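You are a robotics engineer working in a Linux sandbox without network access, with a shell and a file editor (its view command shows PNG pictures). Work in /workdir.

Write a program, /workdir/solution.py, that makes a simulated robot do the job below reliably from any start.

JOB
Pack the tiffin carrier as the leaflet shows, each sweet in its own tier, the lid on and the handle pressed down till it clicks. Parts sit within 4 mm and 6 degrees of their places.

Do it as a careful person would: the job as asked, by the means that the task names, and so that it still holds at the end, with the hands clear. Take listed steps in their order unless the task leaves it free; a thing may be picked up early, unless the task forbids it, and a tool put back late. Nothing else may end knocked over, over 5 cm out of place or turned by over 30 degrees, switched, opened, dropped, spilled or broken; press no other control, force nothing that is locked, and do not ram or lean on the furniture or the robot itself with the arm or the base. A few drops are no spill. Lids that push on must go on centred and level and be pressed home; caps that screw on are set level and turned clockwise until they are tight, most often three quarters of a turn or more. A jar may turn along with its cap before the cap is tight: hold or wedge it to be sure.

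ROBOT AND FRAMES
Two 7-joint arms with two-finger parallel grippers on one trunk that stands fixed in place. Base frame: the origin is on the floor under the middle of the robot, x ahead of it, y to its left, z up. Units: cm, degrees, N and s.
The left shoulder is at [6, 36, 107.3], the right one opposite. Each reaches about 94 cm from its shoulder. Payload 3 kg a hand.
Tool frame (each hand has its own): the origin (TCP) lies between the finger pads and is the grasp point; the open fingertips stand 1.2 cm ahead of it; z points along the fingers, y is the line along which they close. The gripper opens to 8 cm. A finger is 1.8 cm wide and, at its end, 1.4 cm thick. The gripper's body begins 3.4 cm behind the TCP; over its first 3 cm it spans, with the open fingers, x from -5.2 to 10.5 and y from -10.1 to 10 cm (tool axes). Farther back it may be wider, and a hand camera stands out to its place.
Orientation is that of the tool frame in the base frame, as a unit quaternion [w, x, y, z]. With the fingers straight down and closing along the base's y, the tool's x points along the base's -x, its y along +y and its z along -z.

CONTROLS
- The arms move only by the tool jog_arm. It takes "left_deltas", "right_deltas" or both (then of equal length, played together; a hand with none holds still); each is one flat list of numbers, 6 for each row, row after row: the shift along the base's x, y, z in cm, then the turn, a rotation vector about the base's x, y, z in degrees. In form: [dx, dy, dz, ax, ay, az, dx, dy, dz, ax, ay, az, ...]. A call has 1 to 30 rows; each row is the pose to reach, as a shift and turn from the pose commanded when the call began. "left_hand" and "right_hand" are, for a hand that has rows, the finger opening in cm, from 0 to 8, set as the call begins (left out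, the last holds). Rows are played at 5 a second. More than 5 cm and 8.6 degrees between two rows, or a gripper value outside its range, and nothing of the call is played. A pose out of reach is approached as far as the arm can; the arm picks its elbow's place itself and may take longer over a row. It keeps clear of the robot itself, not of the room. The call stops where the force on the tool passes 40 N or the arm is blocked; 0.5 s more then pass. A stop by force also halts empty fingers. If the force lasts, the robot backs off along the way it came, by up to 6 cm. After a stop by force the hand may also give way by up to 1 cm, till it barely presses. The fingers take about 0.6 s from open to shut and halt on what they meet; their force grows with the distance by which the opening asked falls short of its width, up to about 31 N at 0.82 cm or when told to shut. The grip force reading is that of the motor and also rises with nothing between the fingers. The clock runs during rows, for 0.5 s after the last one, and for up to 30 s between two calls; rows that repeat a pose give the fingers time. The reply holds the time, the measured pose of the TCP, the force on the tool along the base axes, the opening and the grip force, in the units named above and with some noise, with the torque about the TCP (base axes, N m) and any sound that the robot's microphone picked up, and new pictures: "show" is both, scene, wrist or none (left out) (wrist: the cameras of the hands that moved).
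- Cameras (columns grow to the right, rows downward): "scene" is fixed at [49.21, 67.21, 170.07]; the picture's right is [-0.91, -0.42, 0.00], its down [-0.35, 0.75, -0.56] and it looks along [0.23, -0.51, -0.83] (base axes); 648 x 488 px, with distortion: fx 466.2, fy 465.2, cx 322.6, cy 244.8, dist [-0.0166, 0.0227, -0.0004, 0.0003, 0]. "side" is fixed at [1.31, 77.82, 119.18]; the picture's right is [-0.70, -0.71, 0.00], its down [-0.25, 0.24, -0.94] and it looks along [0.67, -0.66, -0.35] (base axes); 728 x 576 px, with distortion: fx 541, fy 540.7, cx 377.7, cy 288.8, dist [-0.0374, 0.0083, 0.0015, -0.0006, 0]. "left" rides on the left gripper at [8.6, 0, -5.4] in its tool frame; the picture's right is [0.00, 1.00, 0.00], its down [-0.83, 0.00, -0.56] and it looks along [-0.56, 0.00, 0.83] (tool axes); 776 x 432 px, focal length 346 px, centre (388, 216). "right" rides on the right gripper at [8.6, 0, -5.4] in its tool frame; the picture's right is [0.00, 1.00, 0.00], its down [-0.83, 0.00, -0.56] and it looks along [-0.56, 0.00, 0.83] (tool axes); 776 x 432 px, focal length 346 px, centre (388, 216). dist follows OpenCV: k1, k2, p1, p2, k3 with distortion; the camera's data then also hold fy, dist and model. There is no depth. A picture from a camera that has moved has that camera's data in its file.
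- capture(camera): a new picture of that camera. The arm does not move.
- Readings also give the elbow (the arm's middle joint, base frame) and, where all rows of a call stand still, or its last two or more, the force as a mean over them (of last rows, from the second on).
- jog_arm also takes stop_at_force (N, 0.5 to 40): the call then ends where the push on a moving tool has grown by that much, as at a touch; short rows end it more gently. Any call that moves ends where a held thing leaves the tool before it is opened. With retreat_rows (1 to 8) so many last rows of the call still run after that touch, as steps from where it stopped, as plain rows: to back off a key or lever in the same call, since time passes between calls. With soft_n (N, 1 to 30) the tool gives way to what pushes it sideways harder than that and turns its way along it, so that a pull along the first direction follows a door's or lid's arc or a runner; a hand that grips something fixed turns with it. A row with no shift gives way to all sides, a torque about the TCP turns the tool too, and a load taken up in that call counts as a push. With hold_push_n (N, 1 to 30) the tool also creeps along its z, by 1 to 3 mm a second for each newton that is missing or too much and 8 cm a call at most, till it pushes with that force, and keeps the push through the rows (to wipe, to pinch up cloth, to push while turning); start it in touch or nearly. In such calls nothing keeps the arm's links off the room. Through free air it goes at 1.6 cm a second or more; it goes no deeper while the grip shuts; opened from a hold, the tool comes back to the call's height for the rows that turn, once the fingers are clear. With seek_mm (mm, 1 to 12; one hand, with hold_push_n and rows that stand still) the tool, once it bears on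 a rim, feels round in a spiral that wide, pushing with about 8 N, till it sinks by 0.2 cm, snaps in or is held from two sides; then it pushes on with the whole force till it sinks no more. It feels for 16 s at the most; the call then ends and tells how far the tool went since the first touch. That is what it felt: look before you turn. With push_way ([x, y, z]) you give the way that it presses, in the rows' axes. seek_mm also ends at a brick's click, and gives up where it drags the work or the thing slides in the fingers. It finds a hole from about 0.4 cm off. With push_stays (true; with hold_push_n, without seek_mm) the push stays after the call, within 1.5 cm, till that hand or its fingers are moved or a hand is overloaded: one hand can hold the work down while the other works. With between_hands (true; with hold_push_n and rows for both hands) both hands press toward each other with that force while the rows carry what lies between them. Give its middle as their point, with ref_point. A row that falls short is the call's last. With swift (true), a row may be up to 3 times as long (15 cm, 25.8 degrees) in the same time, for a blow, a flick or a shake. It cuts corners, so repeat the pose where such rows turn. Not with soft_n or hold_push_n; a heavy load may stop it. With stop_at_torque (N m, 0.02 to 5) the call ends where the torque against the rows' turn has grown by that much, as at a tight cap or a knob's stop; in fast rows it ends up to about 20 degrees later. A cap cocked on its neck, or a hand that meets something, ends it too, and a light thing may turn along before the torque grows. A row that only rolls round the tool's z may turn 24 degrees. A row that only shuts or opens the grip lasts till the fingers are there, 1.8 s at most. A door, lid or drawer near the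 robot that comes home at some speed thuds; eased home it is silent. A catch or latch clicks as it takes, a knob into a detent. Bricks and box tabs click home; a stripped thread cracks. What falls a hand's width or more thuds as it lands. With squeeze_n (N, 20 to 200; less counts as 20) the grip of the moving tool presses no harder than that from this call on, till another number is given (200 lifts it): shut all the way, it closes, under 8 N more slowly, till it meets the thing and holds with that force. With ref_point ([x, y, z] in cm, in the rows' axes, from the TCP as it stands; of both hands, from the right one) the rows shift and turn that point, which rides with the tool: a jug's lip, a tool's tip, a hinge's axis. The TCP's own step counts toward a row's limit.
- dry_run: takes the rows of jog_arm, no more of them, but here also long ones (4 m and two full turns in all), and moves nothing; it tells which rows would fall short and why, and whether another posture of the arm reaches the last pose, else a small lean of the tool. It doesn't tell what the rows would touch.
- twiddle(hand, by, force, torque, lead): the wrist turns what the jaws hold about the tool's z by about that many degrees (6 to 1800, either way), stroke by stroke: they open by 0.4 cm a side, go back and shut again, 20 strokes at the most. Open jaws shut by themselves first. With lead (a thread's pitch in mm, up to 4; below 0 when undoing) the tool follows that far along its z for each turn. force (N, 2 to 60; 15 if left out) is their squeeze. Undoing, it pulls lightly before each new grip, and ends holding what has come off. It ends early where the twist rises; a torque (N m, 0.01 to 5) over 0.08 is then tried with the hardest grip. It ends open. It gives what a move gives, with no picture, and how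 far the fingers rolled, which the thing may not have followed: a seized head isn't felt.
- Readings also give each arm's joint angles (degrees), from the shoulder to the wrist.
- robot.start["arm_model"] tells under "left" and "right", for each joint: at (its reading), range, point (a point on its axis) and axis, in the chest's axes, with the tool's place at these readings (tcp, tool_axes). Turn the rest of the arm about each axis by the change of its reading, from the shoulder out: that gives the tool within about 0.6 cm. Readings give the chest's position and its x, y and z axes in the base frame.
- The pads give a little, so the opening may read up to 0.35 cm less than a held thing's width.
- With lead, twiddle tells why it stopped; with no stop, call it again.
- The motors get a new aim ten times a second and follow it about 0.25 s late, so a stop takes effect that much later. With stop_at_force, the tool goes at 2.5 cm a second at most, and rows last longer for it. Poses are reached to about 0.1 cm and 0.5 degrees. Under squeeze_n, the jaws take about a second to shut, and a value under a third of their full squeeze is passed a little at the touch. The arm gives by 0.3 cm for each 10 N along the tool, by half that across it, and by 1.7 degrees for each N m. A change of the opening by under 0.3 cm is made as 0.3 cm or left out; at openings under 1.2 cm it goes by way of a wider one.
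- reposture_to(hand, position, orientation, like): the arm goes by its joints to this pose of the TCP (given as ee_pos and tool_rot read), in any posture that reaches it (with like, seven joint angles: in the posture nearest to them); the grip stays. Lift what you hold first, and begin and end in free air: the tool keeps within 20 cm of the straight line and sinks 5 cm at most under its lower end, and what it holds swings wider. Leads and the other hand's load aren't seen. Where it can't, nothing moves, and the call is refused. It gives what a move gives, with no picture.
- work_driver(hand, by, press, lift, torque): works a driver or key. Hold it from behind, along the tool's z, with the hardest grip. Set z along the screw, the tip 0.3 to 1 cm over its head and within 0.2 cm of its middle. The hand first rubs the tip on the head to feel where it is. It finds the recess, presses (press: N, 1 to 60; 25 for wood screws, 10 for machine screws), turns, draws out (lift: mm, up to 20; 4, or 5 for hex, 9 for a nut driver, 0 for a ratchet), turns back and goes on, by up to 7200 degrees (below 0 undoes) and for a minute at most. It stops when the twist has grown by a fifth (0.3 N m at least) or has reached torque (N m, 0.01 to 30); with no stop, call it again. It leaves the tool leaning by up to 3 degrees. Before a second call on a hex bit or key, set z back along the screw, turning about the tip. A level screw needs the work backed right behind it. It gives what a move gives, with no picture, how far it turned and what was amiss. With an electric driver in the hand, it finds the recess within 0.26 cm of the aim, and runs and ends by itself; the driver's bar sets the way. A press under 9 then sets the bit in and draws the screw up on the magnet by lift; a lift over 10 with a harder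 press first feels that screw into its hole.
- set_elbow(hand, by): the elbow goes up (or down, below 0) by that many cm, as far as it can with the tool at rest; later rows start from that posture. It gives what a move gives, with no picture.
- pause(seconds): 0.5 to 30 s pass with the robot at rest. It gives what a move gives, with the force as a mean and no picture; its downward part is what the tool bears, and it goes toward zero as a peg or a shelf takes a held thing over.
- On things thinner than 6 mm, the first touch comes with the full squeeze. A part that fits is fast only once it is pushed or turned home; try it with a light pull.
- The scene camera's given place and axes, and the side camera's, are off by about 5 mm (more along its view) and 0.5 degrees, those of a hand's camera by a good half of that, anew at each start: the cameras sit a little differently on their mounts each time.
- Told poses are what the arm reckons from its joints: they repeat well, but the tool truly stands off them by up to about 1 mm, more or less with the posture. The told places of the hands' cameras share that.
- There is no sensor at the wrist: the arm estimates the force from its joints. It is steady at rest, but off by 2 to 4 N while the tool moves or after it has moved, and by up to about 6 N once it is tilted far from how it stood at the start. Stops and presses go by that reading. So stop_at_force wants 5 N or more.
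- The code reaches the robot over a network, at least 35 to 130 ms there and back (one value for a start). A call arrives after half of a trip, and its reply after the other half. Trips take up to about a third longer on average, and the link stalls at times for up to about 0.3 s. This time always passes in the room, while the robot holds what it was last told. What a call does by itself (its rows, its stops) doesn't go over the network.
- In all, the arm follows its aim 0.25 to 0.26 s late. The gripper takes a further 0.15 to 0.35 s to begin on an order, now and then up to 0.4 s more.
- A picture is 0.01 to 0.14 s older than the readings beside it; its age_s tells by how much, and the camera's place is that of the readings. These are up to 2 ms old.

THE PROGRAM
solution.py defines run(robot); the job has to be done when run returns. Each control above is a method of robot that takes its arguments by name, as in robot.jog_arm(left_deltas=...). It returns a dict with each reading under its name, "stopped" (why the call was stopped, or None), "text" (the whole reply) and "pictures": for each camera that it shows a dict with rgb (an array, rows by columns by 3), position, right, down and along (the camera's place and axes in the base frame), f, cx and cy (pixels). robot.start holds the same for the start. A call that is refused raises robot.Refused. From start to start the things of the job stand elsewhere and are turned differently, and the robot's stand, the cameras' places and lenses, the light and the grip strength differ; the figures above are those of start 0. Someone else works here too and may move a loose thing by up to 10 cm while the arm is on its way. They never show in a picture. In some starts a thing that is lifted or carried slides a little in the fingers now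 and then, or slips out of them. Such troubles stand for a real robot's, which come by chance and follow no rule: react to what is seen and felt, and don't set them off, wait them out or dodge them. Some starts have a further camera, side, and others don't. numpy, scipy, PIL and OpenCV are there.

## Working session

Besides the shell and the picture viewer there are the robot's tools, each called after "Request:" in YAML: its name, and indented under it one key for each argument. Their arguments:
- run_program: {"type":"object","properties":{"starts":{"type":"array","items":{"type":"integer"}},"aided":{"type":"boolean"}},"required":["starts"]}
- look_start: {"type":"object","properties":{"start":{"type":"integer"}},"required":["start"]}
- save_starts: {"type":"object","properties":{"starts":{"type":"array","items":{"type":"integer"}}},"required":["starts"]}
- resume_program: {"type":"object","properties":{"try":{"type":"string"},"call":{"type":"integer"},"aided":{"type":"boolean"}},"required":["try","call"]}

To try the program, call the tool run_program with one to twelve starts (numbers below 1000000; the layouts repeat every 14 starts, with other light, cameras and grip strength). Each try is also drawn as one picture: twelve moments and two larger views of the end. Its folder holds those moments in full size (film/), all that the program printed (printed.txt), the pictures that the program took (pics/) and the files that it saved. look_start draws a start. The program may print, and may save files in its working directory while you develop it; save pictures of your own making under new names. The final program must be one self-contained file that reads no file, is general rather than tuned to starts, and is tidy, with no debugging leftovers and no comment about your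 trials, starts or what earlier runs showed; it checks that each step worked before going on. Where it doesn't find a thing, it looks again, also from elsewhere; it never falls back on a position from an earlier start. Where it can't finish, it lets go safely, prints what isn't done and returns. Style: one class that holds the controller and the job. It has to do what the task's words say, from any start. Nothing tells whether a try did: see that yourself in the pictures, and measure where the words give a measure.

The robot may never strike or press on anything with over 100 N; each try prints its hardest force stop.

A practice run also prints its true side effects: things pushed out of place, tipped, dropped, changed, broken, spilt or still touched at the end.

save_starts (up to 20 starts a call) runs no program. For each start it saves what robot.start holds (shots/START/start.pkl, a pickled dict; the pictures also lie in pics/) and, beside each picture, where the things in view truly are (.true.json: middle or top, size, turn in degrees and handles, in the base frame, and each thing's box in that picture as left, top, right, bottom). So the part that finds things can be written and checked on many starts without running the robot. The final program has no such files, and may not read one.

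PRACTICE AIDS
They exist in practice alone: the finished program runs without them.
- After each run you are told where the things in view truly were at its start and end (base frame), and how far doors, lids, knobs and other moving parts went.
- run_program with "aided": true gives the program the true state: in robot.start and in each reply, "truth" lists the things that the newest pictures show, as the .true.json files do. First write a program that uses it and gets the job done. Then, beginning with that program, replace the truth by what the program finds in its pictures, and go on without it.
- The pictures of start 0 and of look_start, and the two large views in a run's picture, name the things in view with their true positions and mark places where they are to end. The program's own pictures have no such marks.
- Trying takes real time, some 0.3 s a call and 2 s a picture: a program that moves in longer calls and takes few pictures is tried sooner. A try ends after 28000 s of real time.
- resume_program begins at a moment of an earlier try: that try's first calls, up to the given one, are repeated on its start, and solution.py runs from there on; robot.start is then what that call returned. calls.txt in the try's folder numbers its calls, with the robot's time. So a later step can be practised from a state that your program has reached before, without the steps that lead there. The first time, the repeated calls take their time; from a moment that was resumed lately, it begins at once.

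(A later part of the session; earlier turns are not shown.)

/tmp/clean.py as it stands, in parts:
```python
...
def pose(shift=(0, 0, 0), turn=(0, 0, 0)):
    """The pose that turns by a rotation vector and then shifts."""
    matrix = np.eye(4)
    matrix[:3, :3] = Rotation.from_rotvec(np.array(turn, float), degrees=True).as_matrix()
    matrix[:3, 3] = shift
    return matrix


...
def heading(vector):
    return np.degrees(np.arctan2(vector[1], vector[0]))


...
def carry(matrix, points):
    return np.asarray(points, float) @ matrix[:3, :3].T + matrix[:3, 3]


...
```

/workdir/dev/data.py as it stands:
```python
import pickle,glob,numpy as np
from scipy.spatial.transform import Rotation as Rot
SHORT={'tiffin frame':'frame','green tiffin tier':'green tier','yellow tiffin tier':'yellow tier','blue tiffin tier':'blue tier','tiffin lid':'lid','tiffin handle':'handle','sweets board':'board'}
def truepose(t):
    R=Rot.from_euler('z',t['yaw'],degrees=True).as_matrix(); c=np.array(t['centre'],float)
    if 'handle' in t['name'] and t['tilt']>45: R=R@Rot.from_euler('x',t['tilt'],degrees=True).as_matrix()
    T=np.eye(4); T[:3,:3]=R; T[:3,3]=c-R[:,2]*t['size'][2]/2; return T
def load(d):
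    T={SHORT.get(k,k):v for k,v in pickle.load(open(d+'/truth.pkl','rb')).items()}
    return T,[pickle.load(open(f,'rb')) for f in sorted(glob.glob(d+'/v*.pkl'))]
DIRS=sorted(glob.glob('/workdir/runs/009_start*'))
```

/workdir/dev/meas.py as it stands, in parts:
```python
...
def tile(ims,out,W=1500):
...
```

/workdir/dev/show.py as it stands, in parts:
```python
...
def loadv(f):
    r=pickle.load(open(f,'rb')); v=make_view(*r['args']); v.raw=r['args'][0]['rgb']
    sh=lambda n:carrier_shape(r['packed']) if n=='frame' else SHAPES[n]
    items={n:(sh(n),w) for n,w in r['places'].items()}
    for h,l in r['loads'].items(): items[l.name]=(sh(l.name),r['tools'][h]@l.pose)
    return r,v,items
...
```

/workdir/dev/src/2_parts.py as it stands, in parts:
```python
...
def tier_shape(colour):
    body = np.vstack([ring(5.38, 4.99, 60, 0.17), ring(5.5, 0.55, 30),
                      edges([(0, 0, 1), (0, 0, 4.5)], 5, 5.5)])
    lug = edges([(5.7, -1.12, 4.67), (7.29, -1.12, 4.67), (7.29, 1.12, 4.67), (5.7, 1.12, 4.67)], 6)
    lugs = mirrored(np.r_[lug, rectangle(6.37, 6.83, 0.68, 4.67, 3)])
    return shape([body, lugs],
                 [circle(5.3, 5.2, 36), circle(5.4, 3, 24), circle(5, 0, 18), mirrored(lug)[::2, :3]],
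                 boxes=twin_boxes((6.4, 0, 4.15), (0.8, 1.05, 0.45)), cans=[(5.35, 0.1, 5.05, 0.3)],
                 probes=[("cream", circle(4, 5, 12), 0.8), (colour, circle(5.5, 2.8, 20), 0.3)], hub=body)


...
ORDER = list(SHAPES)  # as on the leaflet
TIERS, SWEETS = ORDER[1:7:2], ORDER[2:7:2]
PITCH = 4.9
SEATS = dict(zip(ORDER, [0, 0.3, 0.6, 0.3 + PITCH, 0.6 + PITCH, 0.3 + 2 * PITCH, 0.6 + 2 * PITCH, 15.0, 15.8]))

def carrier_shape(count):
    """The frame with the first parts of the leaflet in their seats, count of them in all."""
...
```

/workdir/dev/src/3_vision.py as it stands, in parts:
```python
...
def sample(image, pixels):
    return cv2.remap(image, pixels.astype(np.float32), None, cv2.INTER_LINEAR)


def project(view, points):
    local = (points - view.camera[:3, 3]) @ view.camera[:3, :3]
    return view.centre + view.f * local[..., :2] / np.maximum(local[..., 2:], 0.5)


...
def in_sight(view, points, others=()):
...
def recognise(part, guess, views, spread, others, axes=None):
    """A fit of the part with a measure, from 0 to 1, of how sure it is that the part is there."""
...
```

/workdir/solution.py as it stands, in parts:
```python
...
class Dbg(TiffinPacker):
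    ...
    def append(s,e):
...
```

```bash
cd /workdir/dev && cat src/5_job.py src/9_debug.txt
```

```text
def waypoints(hand, start, target, stride):
    """Poses along the straight way; the wrist rolls the way round that stays within its range."""
    def split(tool):
        swing = Rotation.align_vectors([tool[:3, 2]], [(0, 0, -1)])[0].as_rotvec(degrees=True)
        about = heading(tool[:3, 3] - shoulder(hand)) - 45 * SIDES[hand] + posture(hand, tool)[1]
        yaw = heading(-(pose(turn=-swing) @ tool)[:, 0])
        return np.r_[tool[:3, 3], swing, about + (yaw - about + 180) % 360 - 180]

    first, change = split(start), split(target) - split(start)
    count = int(max(norm(change[:3]) / stride, (norm(change[3:6]) + abs(change[6])) / 7.5)) + 1
    steps = first + change * np.arange(1, count + 1)[:, None] / count
    return [pose(step[:3], step[3:6]) @ down((0, 0, 0), step[6]) for step in steps]


def apart(one, other):
    """The distance and the angle between two poses."""
    return norm(one[:3, 3] - other[:3, 3]), norm(turn_of(one @ inv(other)))


# ------------------------------------------------------------------------------ the job

LOOKOUTS = [{"left": down((56, 32, 110)), "right": down((56, -16, 110))},
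            {"left": down((68, 16, 106), 75), "right": down((68, -28, 106), 75)},
            {"left": down((68, 48, 106), -75), "right": down((68, 4, 106), -75)}]
SEARCH_ORDER = ["lid", *TIERS, *SWEETS, "frame", "handle"]  # the most distinctive first
SWEET_HOLD, SWEET_RELEASE = 4.45, 5.3  # openings: a soft grip, and just clear inside a tier
TIP = 17.5  # height of the uprights


class TiffinPacker:
    """Controller and job. A step that goes wrong raises RuntimeError and is tried again."""

    def __init__(self, robot):
        self.robot, self.readings = robot, robot.start
        self.mounts = {hand: np.eye(4) for hand in SIDES}  # corrections of the cameras' poses
        self.places = {}  # where the things on the table stand; "frame" is the growing carrier
        self.loads = {}  # for a hand that holds a part: its name and its pose in the tool frame
        self.packed = 1  # how many parts of ORDER the carrier is made of
        self.bare = np.zeros(GRID.shape[:2], bool)  # where there is room on the table top
        self.sounds = ""

    # -------------------------------------------------------------------------- moving

    def tool(self, hand):
        w, x, y, z = self.readings[f"{hand}_tool_rot"]
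        return pose(self.readings[f"{hand}_ee_pos"], Rotation.from_quat([x, y, z, w]).as_rotvec(degrees=True))

    def jog(self, hand, poses, opening=None, **options):
        """Plays the poses and tells whether a force ended the move."""
        start = self.tool(hand)
        rows = [np.r_[step[:3, 3] - start[:3, 3], turn_of(step @ inv(start))] for step in poses]
        options[f"{hand}_deltas"] = np.ravel(rows).tolist()
        if opening is not None:
            options[f"{hand}_hand"] = float(opening)
        self.readings = self.robot.jog_arm(**options)
        self.sounds += str(self.readings.get("heard") or "")
        stopped = self.readings["stopped"] or ""
        if "left the tool" in stopped and hand in self.loads:
            raise RuntimeError(f"the {self.drop(hand)} slipped out of the fingers")
        return bool(stopped)

    def drop(self, hand):
        """Notes that the hand no longer holds its part, which is expected on the table below."""
        load = self.loads.pop(hand)
        x, y, _ = (self.tool(hand) @ load.pose)[:3, 3]
        self.places[load.name] = pose((x, y, TABLE)) @ SHAPES[load.name].rest
        return load.name

    def feel(self, hand, target, force, stride=0.5):
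        """Goes toward the target until something resists with that force; tells whether it did."""
        poses = waypoints(hand, self.tool(hand), target, stride)
        return any(self.jog(hand, poses[first:first + 30], stop_at_force=force) for first in range(0, len(poses), 30))

    def move(self, hand, target, opening=None, within=0.5):
        """Goes through free air to within that distance of the target."""
        for _ in range(3):
            poses = waypoints(hand, self.tool(hand), target, 3 if hand in self.loads else 4.5)
            for first in range(0, len(poses), 20):
                if self.jog(hand, poses[first:first + 20], opening):
                    raise RuntimeError(f"the {hand} arm was stopped: {self.readings['stopped']}")
            distance, angle = apart(self.tool(hand), target)
            if distance < within and angle < 5 * within:
                return
        if distance > 0.5 or angle > 2.5:
            raise RuntimeError(f"the {hand} arm does not get to its pose")

    def travel(self, hand, target, opening=None):
        """Goes up, across and down to the target."""
        height = TRANSIT if "frame" in self.places else TRANSIT - 3.5
        if self.tool(hand)[2, 3] < height - 0.5:
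            self.move(hand, at_height(self.tool(hand), height))
        self.move(hand, at_height(target, height), opening)
        if target[2, 3] < height:
            self.move(hand, target)

    def park(self, hand):
        self.travel(hand, down((44, 44 * SIDES[hand], 108)), 8)

    def set_fingers(self, hand, opening):
        self.jog(hand, [self.tool(hand)] * 5, opening)
        return self.readings[f"{hand}_width"]

    # -------------------------------------------------------------------------- looking

    def shape_of(self, name):
        return carrier_shape(self.packed) if name == "frame" else SHAPES[name]

    def world(self):
        return {name: (self.shape_of(name), where) for name, where in self.places.items()}

    def others(self, name):
        """All that may hide a part: the other things on the table and in the hands."""
        held = [(self.shape_of(load.name), self.tool(hand) @ load.pose) for hand, load in self.loads.items() if load.name != name]
        return held + [thing for other, thing in self.world().items() if other != name]

    def look(self, hand):
        picture = self.robot.capture(camera=hand)["pictures"][hand]
        return make_view(picture, hand, self.readings[f"{hand}_width"], self.mounts[hand])

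    def observe(self, views, seek=()):
        """Follows the things that the views show; seeks those that have gone and the named ones.

        Gives the names of the things that were seen.
        """
        seen, gone = set(), set(seek)
        for name, (part, where) in self.world().items():
            near = views_of(part, where, views, self.others(name), 2)
            if near:
                spread = (0.5, 0.5, 0.02, 0.05, 0.05, 3) if name == "frame" else (0.5, 0.5, 0.2, 1.5, 1.5, 3)
                found = recognise(part, where, near, spread, self.others(name))
                if found.sure > SURE:
                    self.places[name] = found.pose
                    seen.add(name)
                else:
                    gone.add(name)
        for name in (name for name in SEARCH_ORDER if name in gone - seen):
            spread = (0.8, 0.8, 0.02, 0.05, 0.05, 3) if name == "frame" else (0.8, 0.8, 0.4, 2.5, 2.5, 6)
            known = [thing for other, thing in self.world().items() if other != name and (other in seen or other not in gone)]
            found = search(self.shape_of(name), views, known, spread)
            if found.sure > SURE:
                self.places[name] = found.pose
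                seen.add(name)
        return seen

    def survey(self, wanted, rounds=1):
        """Looks over the table, and from further places as long as a wanted thing isn't seen."""
        views, loose = [], ["frame", *ORDER[self.packed:]]
        for count, lookout in enumerate(LOOKOUTS, 1):
            for hand in sorted(SIDES, key=lambda hand: SIDES[hand] * (self.tool(hand) - lookout[hand])[1, 3]):
                self.travel(hand, lookout[hand], 8)
                views.append(self.look(hand))
            if count >= rounds:
                seen = self.observe(views, loose)
                if seen >= set(wanted):
                    break
        else:
            raise RuntimeError(f"can't find the {' and the '.join(sorted(set(wanted) - seen))}")
        wood, board = (np.array([sample(colour_map(view, colour), project(view, GRID)) for view in views]) for colour in ("wood", "board"))
        self.bare = (self.bare | (wood.max(0) > 0.3)) & (board.sum(0) <= 0.6 * np.maximum(wood, board).sum(0) + 0.05)
        return views

    def calibrate_cameras(self):
        views = self.survey(["frame"], len(LOOKOUTS))
        self.mounts = calibrate(views, [thing for name, thing in self.world().items() if name not in SWEETS])

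    def check_load(self, hand, view):
        """Measures how the part lies in the fingers."""
        load, tool = self.loads[hand], self.tool(hand)
        part = self.shape_of(load.name)
        fits = [fit(part, tool @ load.pose, [view], np.array([0.3, 0.08, 0.3, 1.5, 3, 1.5]) * scale, self.others(load.name), tool)
                for scale in (0.7, 2.5)]
        found = fits[1] if fits[1].support > fits[0].support + 0.05 else fits[0]
        if DEBUG is not None: DEBUG.append(('load', hand, load, view, found, fits))
        if found.support < 0.5:
            raise RuntimeError(f"the {load.name} isn't seen in the fingers")
        load.pose = inv(tool) @ found.pose

    # -------------------------------------------------------------------------- handling

    def pick(self, name, plan):
        hand, grip = plan.hand, plan.grip
        self.park(next(other for other in SIDES if other != hand))

        def grasp():
            return grasp_pose(name, self.places[name]) @ grip.pose

        planned = grasp()
        self.travel(hand, raised(7) @ planned @ raised(-5), grip.opening)
        for close in (False, True):
            if close:
                self.move(hand, grasp() @ raised(-4.5))
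            if name not in self.observe([self.look(hand)]) or apart(grasp(), planned)[0] > 2:
                raise RuntimeError(f"the {name} isn't where it was")
        tool = grasp()
        self.move(hand, tool @ raised(-4), within=0.1)
        if self.feel(hand, tool, 8):
            self.move(hand, tool @ raised(-5))
            raise RuntimeError(f"the fingers met something at the {name}")
        self.close_on(hand, name, inv(grip.held))
        del self.places[name]
        self.move(hand, raised(3) @ self.tool(hand))
        self.check_load(hand, self.look(hand))

    def close_on(self, hand, name, expected):
        if self.set_fingers(hand, SWEET_HOLD if name in SWEETS else 0) < 0.15:
            self.set_fingers(hand, 4)
            raise RuntimeError(f"the fingers missed the {name}")
        self.loads[hand] = Record(name=name, pose=expected)

    def release(self, hand, opening):
        load = self.loads.pop(hand)
        where = self.tool(hand) @ load.pose
        self.set_fingers(hand, opening)
        return where

    def bring(self, hand, goal, lifts):
        """Holds the load at each height over its goal in turn, looks and corrects.

        goal gives the load's pose from what was last seen. Gives the tool's pose that sets it there.
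        """
        load = self.loads[hand]
        first, turn = goal(), inv(load.nominal)

        def tool():
            if load.name not in SWEETS:
                return goal() @ inv(load.pose)
            nominal = goal() @ turn
            return pose(carry(goal(), (0, 0, 2.4)) - carry(nominal @ load.pose, (0, 0, 2.4))) @ nominal

        self.travel(hand, raised(lifts[0]) @ tool())
        for lift in lifts:
            self.move(hand, raised(lift) @ tool(), within=0.15)
            view = self.look(hand)
            self.check_load(hand, view)
            seen = self.observe([view])
            if apart(goal(), first)[0] > 2:
                raise RuntimeError("the carrier isn't where it was")
            self.move(hand, raised(lift) @ tool(), within=0.06)
        return tool()

    def lower(self, hand, tool):
        """Lowers the load until it stands; the tool is then about at the given pose."""
        if self.loads[hand].name in SWEETS:
            self.feel(hand, raised(0.1) @ tool, 8)
        else:
            for force in (7, 12):
                self.feel(hand, raised(-0.5) @ tool, force)
                if self.tool(hand)[2, 3] < tool[2, 3] + 0.25:
                    break
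        if DEBUG is not None: DEBUG.append(('lower', hand, tool))
        if self.tool(hand)[2, 3] > tool[2, 3] + 0.5:
            raise RuntimeError(f"the {self.loads[hand].name} doesn't go down all the way")

    def shift(self, name, plan):
        """Moves a part to another place on the table."""
        self.pick(name, plan)
        self.loads[plan.hand].nominal = inv(plan.grip.held)
        self.lower(plan.hand, self.bring(plan.hand, lambda: plan.goal, [7 if name == "frame" else 5]))
        self.release(plan.hand, plan.grip.opening)
        self.places[name] = plan.goal
        self.move(plan.hand, self.tool(plan.hand) @ raised(-5))

    def take_over(self, offer):
        """The right hand holds the handle out, and the left takes it by its grip."""
        self.travel("right", offer @ inv(self.loads["right"].pose))
        self.check_load("right", self.look("right"))
        grasp = self.tool("right") @ self.loads["right"].pose @ HANDLE_GRIP
        self.travel("left", grasp @ raised(-12), 4.5)
        self.move("left", grasp @ raised(-4), within=0.1)
        self.check_load("right", self.look("right"))
        grasp = self.tool("right") @ self.loads["right"].pose @ HANDLE_GRIP
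        self.move("left", grasp @ raised(-3), within=0.1)
        self.feel("left", grasp, 8)
        self.close_on("left", "handle", inv(HANDLE_GRIP))
        self.release("right", 4)
        self.move("right", self.tool("right") @ raised(-8))
        self.park("right")

    def seat(self, name, plan):
        """Takes a part to its seat in the carrier."""
        hand, turn = plan.hand, inv(self.places["frame"]) @ plan.goal
        self.pick(name, plan)
        self.loads[hand].nominal = inv(plan.grip.held)
        if name == "handle":
            self.take_over(plan.goal)
            hand = "left"
            self.loads[hand].nominal = inv(HANDLE_GRIP)
            turn = min((raised(SEATS[name]) @ turn for turn in turns_of(name)),
                       key=lambda turn: strain(hand, self.places["frame"] @ turn @ HANDLE_GRIP))
        last = TIP - 2.8 if name in TIERS else SEATS[name] + 5.5 if name in SWEETS else TIP + 0.8
        lifts = [height - SEATS[name] for height in (TIP + 3, last)]
        self.lower(hand, self.bring(hand, lambda: self.places["frame"] @ turn, lifts))
        self.release(hand, SWEET_RELEASE if name in SWEETS else 4 if name not in TIERS else 2.2)
        if name == "handle":
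            self.press_handle()
        self.move(hand, at_height(raised(4) @ self.tool(hand), TRANSIT))
        self.set_fingers(hand, 8)
        view = self.look(hand)
        self.observe([view])
        seat = self.places["frame"] @ turn
        found = fit(SHAPES[name], seat, [view], (0.4, 0.4, 0.3, 2, 2, 2), self.others(name))
        if DEBUG is not None: DEBUG.append(('seat', name, view, found, seat))
        self.packed += 1

    def press_handle(self):
        seated = self.tool("left")
        self.move("left", raised(3.5) @ seated)
        self.set_fingers("left", 0)
        self.feel("left", seated, 7)
        for force in (15, 25, 36):
            if "snap" in self.sounds:
                break
            self.feel("left", raised(-2.5) @ self.tool("left"), force, 0.2)

    def pack(self, name):
        """One try at the next part: packs it, or else moves it to where it can be packed from."""
        self.survey(["frame", name])
        world = self.world()
        plan = plan_packing(world, name)
        if plan:
            return self.seat(name, plan)
        plan = plan_staging(world, name, self.bare)
        if not plan:
            raise RuntimeError(f"there is no way to take the {name}")
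        self.shift(name, plan)

    def run(self):
        self.calibrate_cameras()
        self.survey(ORDER)
        plan = plan_site(self.world(), self.packed, self.bare)
        if plan:
            self.shift("frame", plan)
        for _ in range(14):
            if self.packed < len(ORDER):
                self.pack(ORDER[self.packed])
        for hand in SIDES:
            self.park(hand)


def run(robot):
    TiffinPacker(robot).run()


# ---- dev only
import pickle, time, traceback
np.set_printoptions(precision=2, suppress=True, linewidth=200)
SHORT={'tiffin frame':'frame','green tiffin tier':'green tier','yellow tiffin tier':'yellow tier','blue tiffin tier':'blue tier','tiffin lid':'lid','tiffin handle':'handle','sweets board':'board'}
LOG=open('log.txt','w')
def log(*a): print(*a,file=LOG,flush=True)
class Spy:
    def __init__(s,r): s.r=r; s.start=r.start; s.Refused=r.Refused; s.truth={}; s.n=0; s.calls=0; s.t=0
    def jog_arm(s,**k):
        r=s.r.jog_arm(**k); s.calls+=1; s.t=r['time_s']; h='left' if 'left_deltas' in k else 'right'
        if r['stopped'] or r.get('heard') or 'stop_at_force' in k or (h+'_hand' in k and abs(np.array(k[h+'_deltas'])).max()<1e-3):
            log('   c%d t%.0f'%(s.calls,s.t),h[0],r[h+'_ee_pos'],'F',r[h+'_contact_force'],'w',k.get(h+'_hand'),r[h+'_width'],r[h+'_gripper_force'],(r['stopped'] or '')[:45],r.get('heard') or '')
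        return r
    def capture(s,**k):
        r=s.r.capture(**k); s.calls+=1; s.truth={SHORT.get(t['name'],t['name']):t for t in r.get('truth',[])}; return r
    def __getattr__(s,n):
        def f(**k):
            s.calls+=1; return getattr(s.r,n)(**k)
        return f
def overlay(view,items,others=()):
    im=cv2.resize(view.raw,None,fx=1.5,fy=1.5)
    for k,(p,T) in enumerate(items):
        o=items[:k]+items[k+1:]+list(others); uv=outline(view,p,T,o)[1]; m=match_edges(view,p,T,o,2)
        for q,hh in zip(uv,m.hits if m else []): cv2.circle(im,tuple(np.round((q+.5)*1.5-.5).astype(int)),1,(0,255,0) if hh else (255,0,0),-1)
    return im[...,::-1]
SIZE={'frame':17.5,'lid':3.6,'handle':7.5,**{n:5.2 for n in TIERS},**{n:3.3 for n in SWEETS}}
_mv=make_view
def make_view(picture,hand,width,corr):
    v=_mv(picture,hand,width,corr); v.raw=picture['rgb']; v.args=(picture,hand,width,corr); return v
class Dbg(TiffinPacker):
    def err(s,name,T,view=None):
        t=(view.truth if view else s.robot.truth).get(name)
        if not t: return ''
        e=carry(T,(0,0,SIZE[name]/2))-t['centre']
        return 'err%s yaw%.1f tilt%.1f/%s'%(e,(heading(T[:,0])-t['yaw']+90)%180-90 if name not in SWEETS+['lid'] else 0,tilt_of(T),t['tilt'])
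    def look(s,hand):
        v=super().look(hand); v.truth=s.robot.truth; v.id=s.robot.calls
        pickle.dump(dict(args=v.args,truth=v.truth,places=s.places,loads=s.loads,packed=s.packed,tools={h:s.tool(h) for h in SIDES}),open('v%03d.pkl'%v.id,'wb')); return v
    def observe(s,views,seek=()):
        old=dict(s.places); seen=super().observe(views,seek); v=views[-1]
        moved=['%s %.1f'%(n,apart(old[n],s.places[n])[0]) for n in old if apart(old[n],s.places[n])[0]>1]
        miss=[n for n,(p,w) in s.world().items() if n not in seen and views_of(p,w,views,s.others(n))]
        cur=getattr(s,'cur','frame'); cur=cur if cur in s.places else 'frame'
        if len(views)==1 or moved or miss: log('  obs c%d'%v.id,cur,s.err(cur,s.places[cur],v) if cur in seen else 'UNSEEN','MOVED %s'%moved if moved else '','MISS %s'%miss if miss else '')
        return seen
    def pick(s,name,plan):
        s.cur=name; log('PICK c%d'%s.robot.calls,name,plan.hand,'cost %.1f'%plan.cost,'lean',plan.grip.lean,'yaw',plan.grip.yaw,'slant %.0f'%apart(plan.grip.pose,plan.grip.held)[1],'from',s.places[name][:3,3],'to',plan.goal[:3,3]); return super().pick(name,plan)
    def append(s,e):
        if e[0]=='load':
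            _,hand,load,view,found,fits=e; d=inv(s.tool(hand))@found.pose@inv(load.pose)
            log('  load c%d'%view.id,load.name,'sup %.2f/%.2f n%d'%(fits[0].support,fits[1].support,found.seen),'d',d[:3,3],turn_of(d).round(1),s.err(load.name,found.pose,view))
        if e[0]=='lower': log('  lowered',s.tool(e[1])[:3,3]-e[2][:3,3])
        if e[0]=='seat':
            _,name,view,found,seat=e; d=inv(seat)@found.pose; t=view.truth
            log('  SEAT c%d'%view.id,name,'sup %.2f n%d'%(found.support,found.seen),d[:3,3],turn_of(d).round(1),s.err(name,found.pose,view),'true',(np.array(t[name]['centre'])-t['frame']['centre']+[0,0,8.75-SIZE[name]/2]) if name in t and 'frame' in t else '')
        if e[0]=='note': log(*e[1:])
def run(robot):
    global DEBUG
    DEBUG=job=Dbg(Spy(robot))
    try: job.run()
    except Exception: log(traceback.format_exc()); print(traceback.format_exc()[-300:])
    print('t',job.robot.t,'calls',job.robot.calls,'packed',job.packed)
```

```bash
cd /workdir/dev && cat show.py vtest.py && ls ../runs | tail -5 && grep -v '^   c' ../runs/012*/log.txt | head -120
```

```text
from vtest import *
def loadv(f):
    r=pickle.load(open(f,'rb')); v=make_view(*r['args']); v.raw=r['args'][0]['rgb']
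    sh=lambda n:carrier_shape(r['packed']) if n=='frame' else SHAPES[n]
    items={n:(sh(n),w) for n,w in r['places'].items()}
    for h,l in r['loads'].items(): items[l.name]=(sh(l.name),r['tools'][h]@l.pose)
    return r,v,items
if __name__=='__main__':
    ims=[]
    for a in sys.argv[2:]:
        f=glob.glob('/workdir/runs/%s*/v%03d.pkl'%(sys.argv[1],int(a)))[0]; r,v,items=loadv(f)
        ims.append(cv2.putText(draw(v,list(items.values()),1 if len(sys.argv)>4 else 2,False).copy(),a,(4,16),0,.6,(255,255,0),2))
    tile(ims,'/tmp/m.png',1560)
import sys; sys.path.insert(0,'/workdir/dev')
import glob,time
exec(''.join(open(f).read() for f in sorted(glob.glob('/workdir/dev/src/[1-4]*.py'))))
from data import load,truepose,DIRS,pickle
from meas import tile
G,state=pickle.load(open('/workdir/dev/state.pkl','rb'))
def mk(r,fix=np.eye(4),h=None,w=None):
    h=h or r['hand']; v=make_view(r['pictures'][h],h,w if w is not None else {'narrow':2,'far':5}.get(r.get('tag'),8),fix); v.raw=r['pictures'][h]['rgb']; return v
def draw(v,items,sc=2,crop=True,others=()):
    im=cv2.resize(v.raw,None,fx=sc,fy=sc,interpolation=cv2.INTER_CUBIC); U=[]
    for k,(s,T) in enumerate(items):
        o=items[:k]+items[k+1:]+list(others); P,uv,n=outline(v,s,T,o); U.append(uv); m=match_edges(v,s,T,o,2)
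        for p,hh in zip(uv,m.hits if m else []): cv2.circle(im,tuple(np.round((p+.5)*sc-.5).astype(int)),1,(0,255,0) if hh else (255,0,0),-1)
    if crop and len(U[0]):
        lo=np.maximum(U[0].min(0)-8,0)*sc; hi=(U[0].max(0)+8)*sc; im=im[int(lo[1]):int(hi[1]),int(lo[0]):int(hi[0])]
    return im
009_start26
009_start27
010_start0
011_start0
012_start0
PICK c18 frame left cost 1.2 lean 0 yaw -90 slant 0 from [76.29  3.95 72.  ] to [71.  3. 72.]
  obs c21 frame err[0.04 0.01 0.04] yaw0.4 tilt0.0/0  
  obs c23 frame err[0.06 0.01 0.04] yaw0.3 tilt0.0/0  
  load c28 frame sup 0.96/0.96 n167 d [0.04 0.01 0.03] [-0.2  0.   0. ] err[ 0.08 -0.05 -0.1 ] yaw-0.2 tilt0.3/0
  load c32 frame sup 0.93/0.93 n167 d [-0.01  0.   -0.01] [-0.   0.   0.1] err[ 0.12 -0.03 -0.05] yaw-0.1 tilt0.1/0
  obs c32 frame UNSEEN  
  lowered [-0.02  0.08 -0.09]
PICK c41 green tier left cost 2.5 lean 0 yaw 0 slant 0 from [88.3  30.57 72.  ] to [71.05  3.07 72.3 ]
  obs c45 green tier err[ 0.07  0.   -0.01] yaw0.3 tilt0.1/0  
  obs c47 green tier err[ 0.09 -0.03  0.01] yaw0.0 tilt0.2/0  
  load c54 green tier sup 0.90/0.78 n62 d [ 0.01 -0.03 -0.06] [-0.5 -0.2 -0.6] err[-0.02  0.06 -0.01] yaw-0.5 tilt0.7/1
  load c60 green tier sup 0.76/0.58 n63 d [-0.    0.09  0.08] [-0.5  0.  -0.3] err[ 0.04 -0.09 -0.12] yaw-0.2 tilt0.4/0
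  obs c60 frame err[ 0.1  -0.04  0.04] yaw-0.7 tilt0.0/0  
  load c65 green tier sup 0.87/0.90 n63 d [ 0.03 -0.02 -0.07] [-0.1 -0.  -0.1] err[ 0.1  -0.04 -0.04] yaw0.4 tilt0.5/0
  obs c65 frame err[ 0.07 -0.03  0.04] yaw-0.6 tilt0.0/0  
  lowered [ 0.07 -0.02  0.03]
  obs c73 frame UNSEEN  MISS ['frame']
  SEAT c73 green tier sup 0.95 n179 [-0.06  0.01 -0.04] [ 0.4  0.4 -0.3] err[ 0.06  0.01 -0.05] yaw0.1 tilt0.6/0 true [0.   0.   0.35]
PICK c77 palm cake right cost 1.1 lean 0 yaw 52.5 slant 0 from [ 61.58 -35.49  72.03] to [71.05  3.1  72.6 ]
  obs c81 palm cake err[0.08 0.12 0.05] yaw0.0 tilt0.7/0  
  obs c83 palm cake err[0.06 0.15 0.02] yaw0.0 tilt0.4/0  
  load c89 palm cake sup 0.65/0.71 n48 d [-0.2   0.07 -0.02] [ 0.9 -3.3  0. ] err[ 0.15  0.34 -0.01] yaw0.0 tilt3.5/0
  load c94 palm cake sup 0.79/0.79 n48 d [ 0.04 -0.06 -0.  ] [-0.  -0.5  0.1] err[-0.19  0.31 -0.05] yaw0.0 tilt4.0/0
  obs c94 frame err[-0.03  0.15  0.05] yaw0.0 tilt0.0/0  
  load c99 palm cake sup 0.77/0.75 n47 d [-0.05 -0.01  0.08] [0.  0.6 0. ] err[-0.22  0.25 -0.15] yaw0.0 tilt3.6/0
  obs c99 frame err[-0.05  0.12  0.05] yaw0.3 tilt0.0/0  
  lowered [-0.03 -0.02  0.21]
  obs c107 frame err[-0.02  0.15  0.04] yaw0.1 tilt0.0/0  
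  SEAT c107 palm cake sup 0.96 n56 [-0.1  -0.07  0.  ] [ 0.5 -0.4 -0. ] err[-0.06  0.22 -0.36] yaw0.0 tilt0.6/0 true [ 0.1 -0.2  1. ]
PICK c111 yellow tier left cost 0.8 lean 0 yaw 180 slant 0 from [69.99 22.78 72.08] to [71.07  3.08 77.21]
  obs c116 yellow tier err[ 0.04  0.01 -0.06] yaw0.3 tilt0.3/0  
  obs c118 yellow tier err[ 0.01 -0.   -0.03] yaw0.4 tilt0.3/0  
  load c123 yellow tier sup 0.89/0.92 n63 d [0.05 0.   0.03] [ 0.4 -0.3  0.4] err[-0.01  0.01  0.01] yaw-0.1 tilt0.6/1
  load c128 yellow tier sup 0.86/0.86 n63 d [-0.    0.03 -0.03] [0.1 0.  0.2] err[ 0.08 -0.06  0.03] yaw-0.0 tilt0.6/1
  obs c128 frame UNSEEN  MISS ['frame']
  load c133 yellow tier sup 0.86/0.89 n63 d [-0.02  0.   -0.01] [ 0.  -0.  -0.1] err[ 0.06 -0.08 -0.03] yaw-0.0 tilt0.4/0
  obs c133 frame UNSEEN  MISS ['frame']
  lowered [ 0.01 -0.01 -0.1 ]
  obs c141 frame UNSEEN  MISS ['frame']
  SEAT c141 yellow tier sup 0.95 n188 [ 0.03 -0.01 -0.15] [ 0.  -0.3  0.1] err[ 0.09 -0.01 -0.04] yaw0.2 tilt0.3/0 true [0.   0.1  5.15]
PICK c145 cotton cake left cost 1.1 lean 0 yaw 277.5 slant 0 from [ 61.06 -12.42  72.89] to [71.08  3.19 77.5 ]
  obs c149 cotton cake err[ 0.01 -0.05  0.15] yaw0.0 tilt3.2/0  
  obs c151 cotton cake err[-0.03 -0.07  0.15] yaw0.0 tilt3.8/0  
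  load c156 cotton cake sup 0.84/0.75 n31 d [0.05 0.01 0.02] [ 0.8 -0.6  0. ] err[-0.06 -0.02  0.07] yaw0.0 tilt1.0/0
  load c161 cotton cake sup 0.84/0.87 n31 d [-0.01  0.01 -0.04] [ 0.6 -0.5  0. ] err[-0.07 -0.01  0.1 ] yaw0.0 tilt1.6/0
  obs c161 frame err[0.09 0.09 0.03] yaw0.1 tilt0.0/0  MISS ['blue tier']
  load c166 cotton cake sup 0.77/0.76 n31 d [0.04 0.02 0.04] [ 0.6 -0.2  0. ] err[-0.08  0.01  0.11] yaw0.0 tilt2.6/0
  obs c166 frame UNSEEN  MISS ['frame']
  lowered [ 0.07 -0.01  0.26]
  obs c173 frame err[0.1  0.11 0.02] yaw0.1 tilt0.0/0  
  SEAT c173 cotton cake sup 0.95 n40 [ 0.09 -0.27  0.09] [0.2 0.3 0. ] err[ 0.22 -0.08 -0.09] yaw0.0 tilt0.3/0 true [0.1 0.  5.7]
PICK c177 blue tier right cost 2.9 lean -10 yaw 360 slant 0 from [ 81.32 -14.04  72.02] to [71.11  3.17 82.06]
  obs c181 blue tier err[ 0.04  0.16 -0.  ] yaw0.2 tilt0.2/0  
  obs c183 blue tier err[ 0.05  0.16 -0.03] yaw0.1 tilt0.2/0  
  load c189 blue tier sup 0.73/0.83 n52 d [-0.03  0.17  0.13] [0.2 0.1 1. ] err[ 0.04  0.24 -0.07] yaw1.1 tilt0.2/1
  load c194 blue tier sup 0.76/0.74 n55 d [ 0.   -0.06 -0.07] [ 0.3 -0.1  0. ] err[-0.12  0.14 -0.07] yaw0.1 tilt0.2/1
  obs c194 frame err[-0.    0.3   0.01] yaw-1.4 tilt0.0/0  
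  load c199 blue tier sup 0.82/0.83 n49 d [-0.02 -0.05 -0.04] [ 0.1 -0.1  0.2] err[-0.05  0.1  -0.04] yaw0.5 tilt0.1/0
  obs c199 frame UNSEEN  MISS ['frame']
  lowered [ 0.02  0.03 -0.15]
  obs c207 frame UNSEEN  MISS ['frame']
  SEAT c207 blue tier sup 0.94 n161 [-0.   -0.07 -0.19] [-0.2  0.3 -0.1] err[-0.04  0.21 -0.04] yaw0.5 tilt0.3/0 true [0.   0.   9.95]
PICK c211 coconut custard right cost 1.1 lean 0 yaw 67.5 slant 0 from [ 60.95 -20.89  72.8 ] to [71.11  3.21 82.33]
  obs c215 coconut custard err[0.04 0.15 0.02] yaw0.0 tilt0.6/0  
  obs c217 coconut custard err[ 0.02  0.18 -0.  ] yaw0.0 tilt0.3/0  
  load c222 coconut custard sup 0.79/0.82 n48 d [-0.19  0.06  0.13] [-0.3 -0.1 -0. ] err[ 0.13  0.33 -0.16] yaw0.0 tilt0.4/0
  load c227 coconut custard sup 0.77/0.77 n48 d [-0.04  0.   -0.01] [-0.2 -0.4 -0. ] err[ 0.15  0.35 -0.17] yaw0.0 tilt1.1/0
  obs c227 frame err[-0.01  0.2  -0.03] yaw-0.5 tilt0.0/0  
  load c231 coconut custard sup 0.79/0.77 n48 d [-0.    0.01  0.05] [-0.1 -0.1 -0. ] err[ 0.13  0.32 -0.23] yaw0.0 tilt1.1/0
  obs c231 frame err[-0.02  0.22 -0.05] yaw-1.1 tilt0.1/0  
  lowered [-0.06 -0.05  0.16]
  obs c237 frame err[-0.    0.21 -0.07] yaw-0.4 tilt0.1/0  
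  SEAT c237 coconut custard sup 0.98 n57 [-0.12 -0.23  0.14] [ 0.3 -0.2  0. ] err[ 0.1   0.22 -0.03] yaw0.0 tilt0.4/0 true [-0.3 -0.2 10.5]
PICK c241 lid left cost 0.0 lean 0 yaw 322.5 slant 0 from [72.79 51.02 72.05] to [71.12  3.2  86.88]
  obs c245 lid err[ 0.11 -0.05 -0.05] yaw0.0 tilt0.3/0  
  obs c247 lid err[ 0.12 -0.1  -0.07] yaw0.0 tilt0.1/0  
  load c252 lid sup 0.97/0.95 n61 d [ 0.    0.04 -0.06] [-0.2  0.3  0. ] err[ 0.09 -0.01 -0.06] yaw0.0 tilt0.2/0
  load c257 lid sup 0.92/0.79 n62 d [0.01 0.01 0.01] [ 0.1  0.1 -0. ] err[ 0.09 -0.08 -0.03] yaw0.0 tilt0.3/0
  obs c257 frame UNSEEN  MISS ['frame']
  load c262 lid sup 0.90/0.90 n62 d [-0.04 -0.    0.03] [ 0. -0.  0.] err[ 0.09 -0.14 -0.11] yaw0.0 tilt0.2/0
  obs c262 frame err[ 0.05 -0.02 -0.08] yaw-0.1 tilt0.1/0  
  lowered [ 0.02 -0.03 -0.48]
  obs c270 frame err[ 0.05  0.02 -0.07] yaw-0.3 tilt0.1/0  
  SEAT c270 lid sup 0.95 n84 [ 0.04  0.   -0.44] [ 0.1  0.3 -0. ] err[ 0.08 -0.01 -0.06] yaw0.0 tilt0.3/0 true [ 0.    0.   14.55]
PICK c274 handle right cost 2.0 lean 0 yaw -90 slant 0 from [ 83.33 -36.75  73.8 ] to [ 68. -12.  92.]
  obs c278 handle err[ 0.04  0.04 -0.04] yaw0.5 tilt98.1/98  
  obs c280 handle err[ 0.03  0.06 -0.06] yaw0.3 tilt98.2/98  
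  load c286 handle sup 0.79/0.92 n50 d [ 0.17  0.05 -0.1 ] [ 0.1  0.5 -0.2] err[-0.04 -0.01  0.08] yaw0.3 tilt98.8/98
  load c290 handle sup 1.00/0.98 n51 d [-0.    0.02  0.03] [-0.2  0.3 -0.4] err[-0.07  0.09 -0.04] yaw0.4 tilt41.3/40
  load c294 handle sup 0.96/0.98 n52 d [-0.01 -0.03  0.02] [-0.   0.1 -0.4] err[-0.05  0.07 -0.04] yaw0.6 tilt41.4/40
  load c305 handle sup 0.80/0.74 n55 d [ 0.08  0.03 -0.08] [ 0.2 -0.6  0.3] err[ 0.05 -0.01  0.12] yaw-0.6 tilt1.1/2
  obs c305 frame err[ 0.06  0.04 -0.08] yaw-0.3 tilt0.1/0  
  load c310 handle sup 0.85/0.89 n55 d [ 0.05  0.   -0.1 ] [-0.  -0.5 -0.3] err[ 0.07 -0.05  0.24] yaw0.0 tilt0.5/0
  obs c310 frame err[ 0.02  0.01 -0.08] yaw-0.3 tilt0.1/0  
  lowered [-0.03 -0.03  0.31]
  obs c321 frame UNSEEN  MISS ['frame']
  SEAT c321 handle sup 0.89 n115 [0.03 0.07 0.17] [0.7 0.4 0.5] err[ 0.13 -0.05  0.09] yaw0.2 tilt0.9/0 true [ 0.   0.  15.8]
```

View /workdir/start0/pics/000_scene.png

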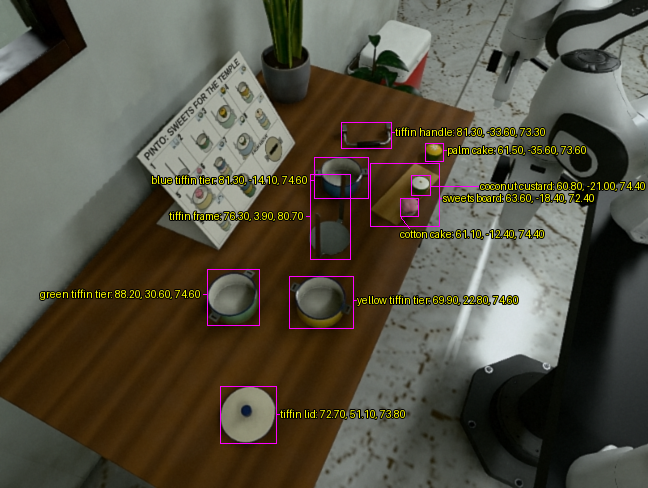

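```bash
cd /workdir/dev; cat > /tmp/a.py <<'E'
import sys; sys.path.insert(0,'/workdir/dev')
from show import *
ims=[]
for a in (89,99,156,222,231,83,151,217):
    r,v,items=loadv(glob.glob('/workdir/runs/012*/v%03d.pkl'%a)[0])
    n={89:'palm cake',99:'palm cake',156:'cotton cake',222:'coconut custard',231:'coconut custard',83:'palm cake',151:'cotton cake',217:'coconut custard'}[a]
    c=project(v,np.array([r['truth'][n]['centre']]))[0].astype(int)
    im=v.raw[max(c[1]-110,0):c[1]+110,c[0]-110:c[0]+110]
    ims.append(cv2.resize(im,None,fx=1.75,fy=1.75,interpolation=cv2.INTER_CUBIC))
tile(ims,'/tmp/m.png',1560)
E
python3 /tmp/a.py
```

```text
(no output)
```

View /tmp/m.png

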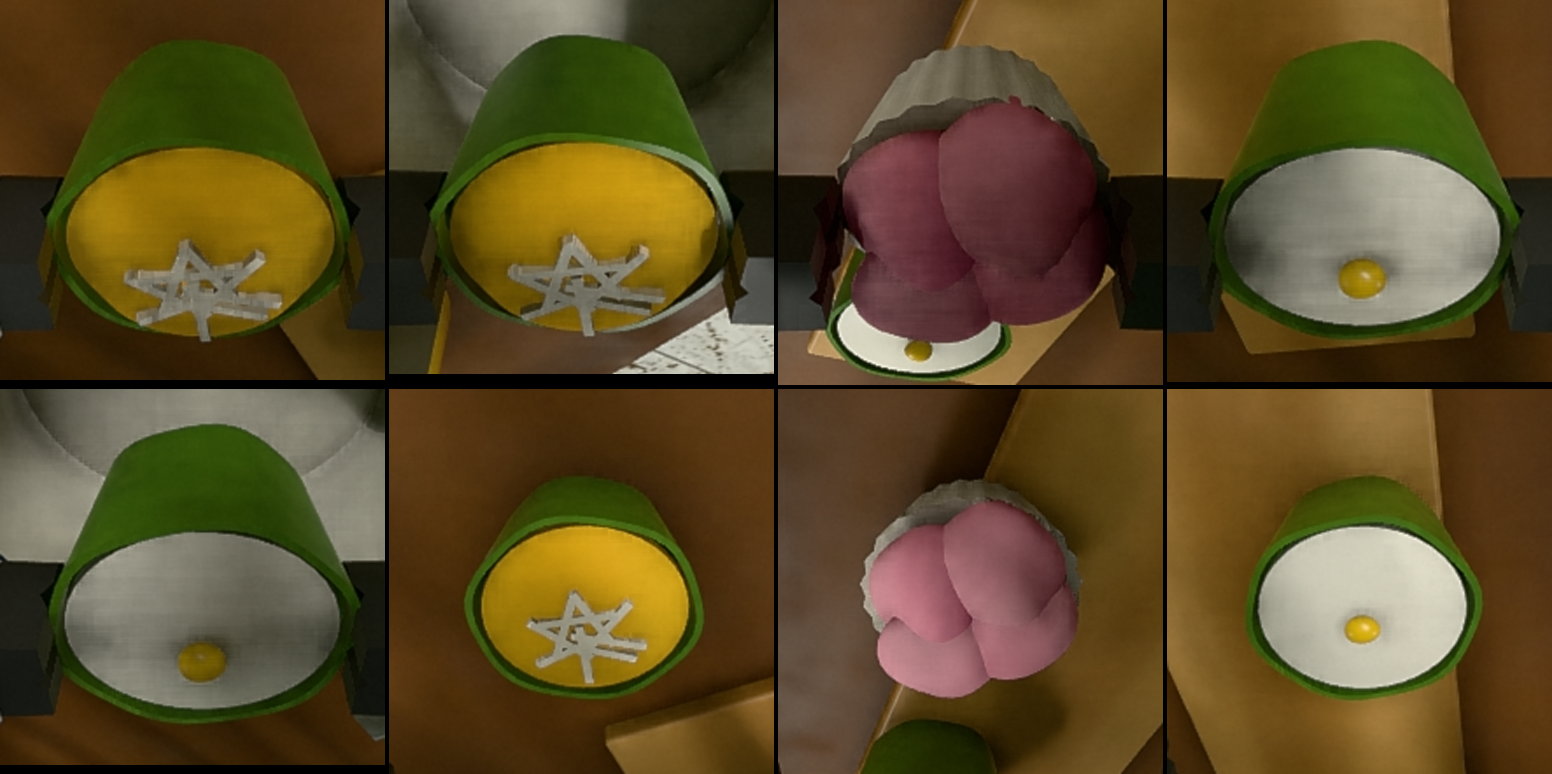

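```bash
cd /workdir/dev && python3 - <<'E'
import re
s=open('src/2_parts.py').read()
s=s.replace('''PITCH = 4.9
SEATS = dict(zip(ORDER, [0, 0.3, 0.6, 0.3 + PITCH, 0.6 + PITCH, 0.3 + 2 * PITCH, 0.6 + 2 * PITCH, 15.0, 15.8]))''','''SEATS = dict(zip(ORDER, [0, 0.32, 0.92, 5.12, 5.72, 9.92, 10.52, 14.55, 15.8]))  # heights in the carrier''')
s=s.replace('cans=[(5.35, 0.1, 5.05, 0.3)]','cans=[(5.35, 0.1, 5.05, 0.55)]')
open('src/2_parts.py','w').write(s)
E
cat > /tmp/a.py <<'E'
import sys; sys.path.insert(0,'/workdir/dev')
from show import *
np.set_printoptions(precision=2,suppress=True)
for a in (32,60,65,73,94,99,107,128,133,141,161,166,173,194,199,207,227,231,237,257,262,270,305,310,321):
    r,v,items=loadv(glob.glob('/workdir/runs/012*/v%03d.pkl'%a)[0])
    if a in (73,107,141,173,207,237,270,321): items['frame']=(carrier_shape(r['packed']+1),items['frame'][1])
    if 'frame' in [l.name for l in r['loads'].values()]: continue
    p,w=items['frame']; o=[x for n,x in items.items() if n!='frame']
    f=recognise(p,w,[v],(0.5, 0.5, 0.02, 0.05, 0.05, 3),o)
    pts=carry(f.pose,p.probes[0][1]); c=in_sight(v,pts,o); t=sample(v.tones,project(v,pts)[None])[0][c]
    print(a,'sure %.2f sup %.2f n%d'%(f.sure,f.support,f.seen),'vis %.2f'%in_sight(v,carry(w,p.solid),o).mean(),f.pose[:3,3]-r['truth']['frame']['centre']+[0,0,8.7],'%.1f'%((heading(f.pose[:,0])-r['truth']['frame']['yaw']+90)%180-90),c.sum(),np.percentile(t,[20,50,80],axis=0).T.ravel() if c.any() else '')
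E
OMP_NUM_THREADS=1 python3 /tmp/a.py
```

```text
60 sure 0.84 sup 0.89 n108 vis 0.60 [ 0.1  -0.04 -0.01] -0.6 18 [-0.11 -0.07  0.02 -0.15 -0.08 -0.06  0.24  0.27  0.29]
65 sure 0.85 sup 0.97 n98 vis 0.51 [ 0.07 -0.03 -0.01] -0.6 15 [-0.14 -0.1   0.04 -0.19 -0.09 -0.07  0.23  0.25  0.33]
73 sure 0.67 sup 0.93 n233 vis 0.98 [ 0.07 -0.   -0.01] 0.3 12 [-0.29  0.03  0.21 -0.02  0.01  0.02  0.22  0.35  0.47]
94 sure 0.86 sup 0.86 n244 vis 0.99 [-0.03  0.15 -0.  ] 0.0 12 [0.19 0.75 1.   0.01 0.02 0.02 0.12 0.16 0.31]
99 sure 0.91 sup 0.91 n140 vis 0.58 [-0.05  0.13 -0.01] 0.4 8 [0.21 0.5  0.96 0.01 0.02 0.03 0.16 0.27 0.49]
107 sure 0.74 sup 0.87 n230 vis 1.00 [-0.01  0.15 -0.01] 0.1 12 [-0.22  0.15  0.66 -0.04 -0.    0.01  0.16  0.33  0.65]
128 sure 0.43 sup 0.91 n148 vis 0.65 [0.03 0.02 0.01] 0.1 9 [-0.48 -0.33  0.03  0.    0.01  0.04  0.32  0.72  0.93]
133 sure 0.24 sup 0.91 n143 vis 0.55 [ 0.04 -0.    0.01] 0.2 6 [-0.51 -0.36 -0.15 -0.01  0.02  0.05  0.7   0.78  0.84]
141 sure 0.85 sup 0.85 n269 vis 0.99 [ 0.08  0.09 -0.  ] 0.1 12 [-0.08  0.35  0.68 -0.    0.02  0.02  0.16  0.21  0.36]
161 sure 0.84 sup 0.84 n269 vis 0.99 [ 0.1   0.09 -0.01] 0.1 12 [-0.05  0.3   0.62  0.    0.02  0.02  0.17  0.22  0.38]
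166 sure 0.33 sup 0.65 n219 vis 0.86 [ 0.11  0.1  -0.03] 0.4 11 [-0.14  0.31  0.43 -0.    0.02  0.68 -0.01  0.34  0.41]
173 sure 0.60 sup 0.86 n265 vis 1.00 [ 0.11  0.11 -0.03] 0.1 12 [-0.61 -0.14  0.33  0.02  0.02  0.03  0.2   0.39  0.58]
194 sure 0.88 sup 0.89 n113 vis 0.51 [-0.02  0.32 -0.04] -1.5 9 [-0.3   0.36  0.68  0.03  0.04  0.09  0.17  0.26  0.56]
199 sure 0.30 sup 0.78 n117 vis 0.41 [-0.01  0.29 -0.04] -1.4 5 [-0.56 -0.26 -0.11  0.01  0.07  0.08  0.38  0.55  0.59]
207 sure 0.89 sup 0.89 n214 vis 0.70 [-0.04  0.22 -0.05] -0.6 12 [0.45 0.88 1.12 0.02 0.02 0.02 0.12 0.15 0.27]
227 sure 0.82 sup 0.82 n278 vis 0.97 [ 0.01  0.22 -0.06] -0.4 10 [0.13 0.57 1.08 0.01 0.02 0.02 0.12 0.18 0.34]
231 sure 0.79 sup 0.79 n238 vis 0.87 [-0.01  0.23 -0.08] -0.4 8 [ 0.04  0.36  0.89 -0.01  0.01  0.02  0.13  0.21  0.39]
237 sure 0.82 sup 0.91 n297 vis 1.00 [ 0.04  0.23 -0.09] -0.5 12 [-0.37  0.27  0.99  0.    0.01  0.02  0.12  0.33  0.57]
257 sure 0.36 sup 0.84 n179 vis 0.50 [ 0.06 -0.01 -0.12] -0.2 3 [-0.37 -0.19 -0.12 -0.04  0.03  0.37  0.17  0.5   0.6 ]
262 sure 0.81 sup 0.81 n181 vis 0.47 [ 0.07 -0.04 -0.12] -0.5 0 
270 sure 0.77 sup 0.77 n312 vis 1.00 [ 0.08  0.01 -0.12] -0.4 14 [0.86 0.92 0.94 0.03 0.04 0.04 0.2  0.21 0.22]
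305 sure 0.68 sup 0.68 n209 vis 0.79 [ 0.08 -0.03 -0.12] -0.3 14 [0.68 0.84 0.9  0.03 0.04 0.05 0.21 0.21 0.22]
310 sure 0.68 sup 0.68 n202 vis 0.73 [ 0.06 -0.02 -0.13] 0.1 13 [0.62 0.81 0.89 0.03 0.04 0.05 0.2  0.21 0.23]
321 sure 0.70 sup 0.70 n339 vis 1.00 [ 0.14 -0.02 -0.13] 0.3 14 [0.61 0.82 0.84 0.03 0.04 0.05 0.21 0.22 0.24]
```

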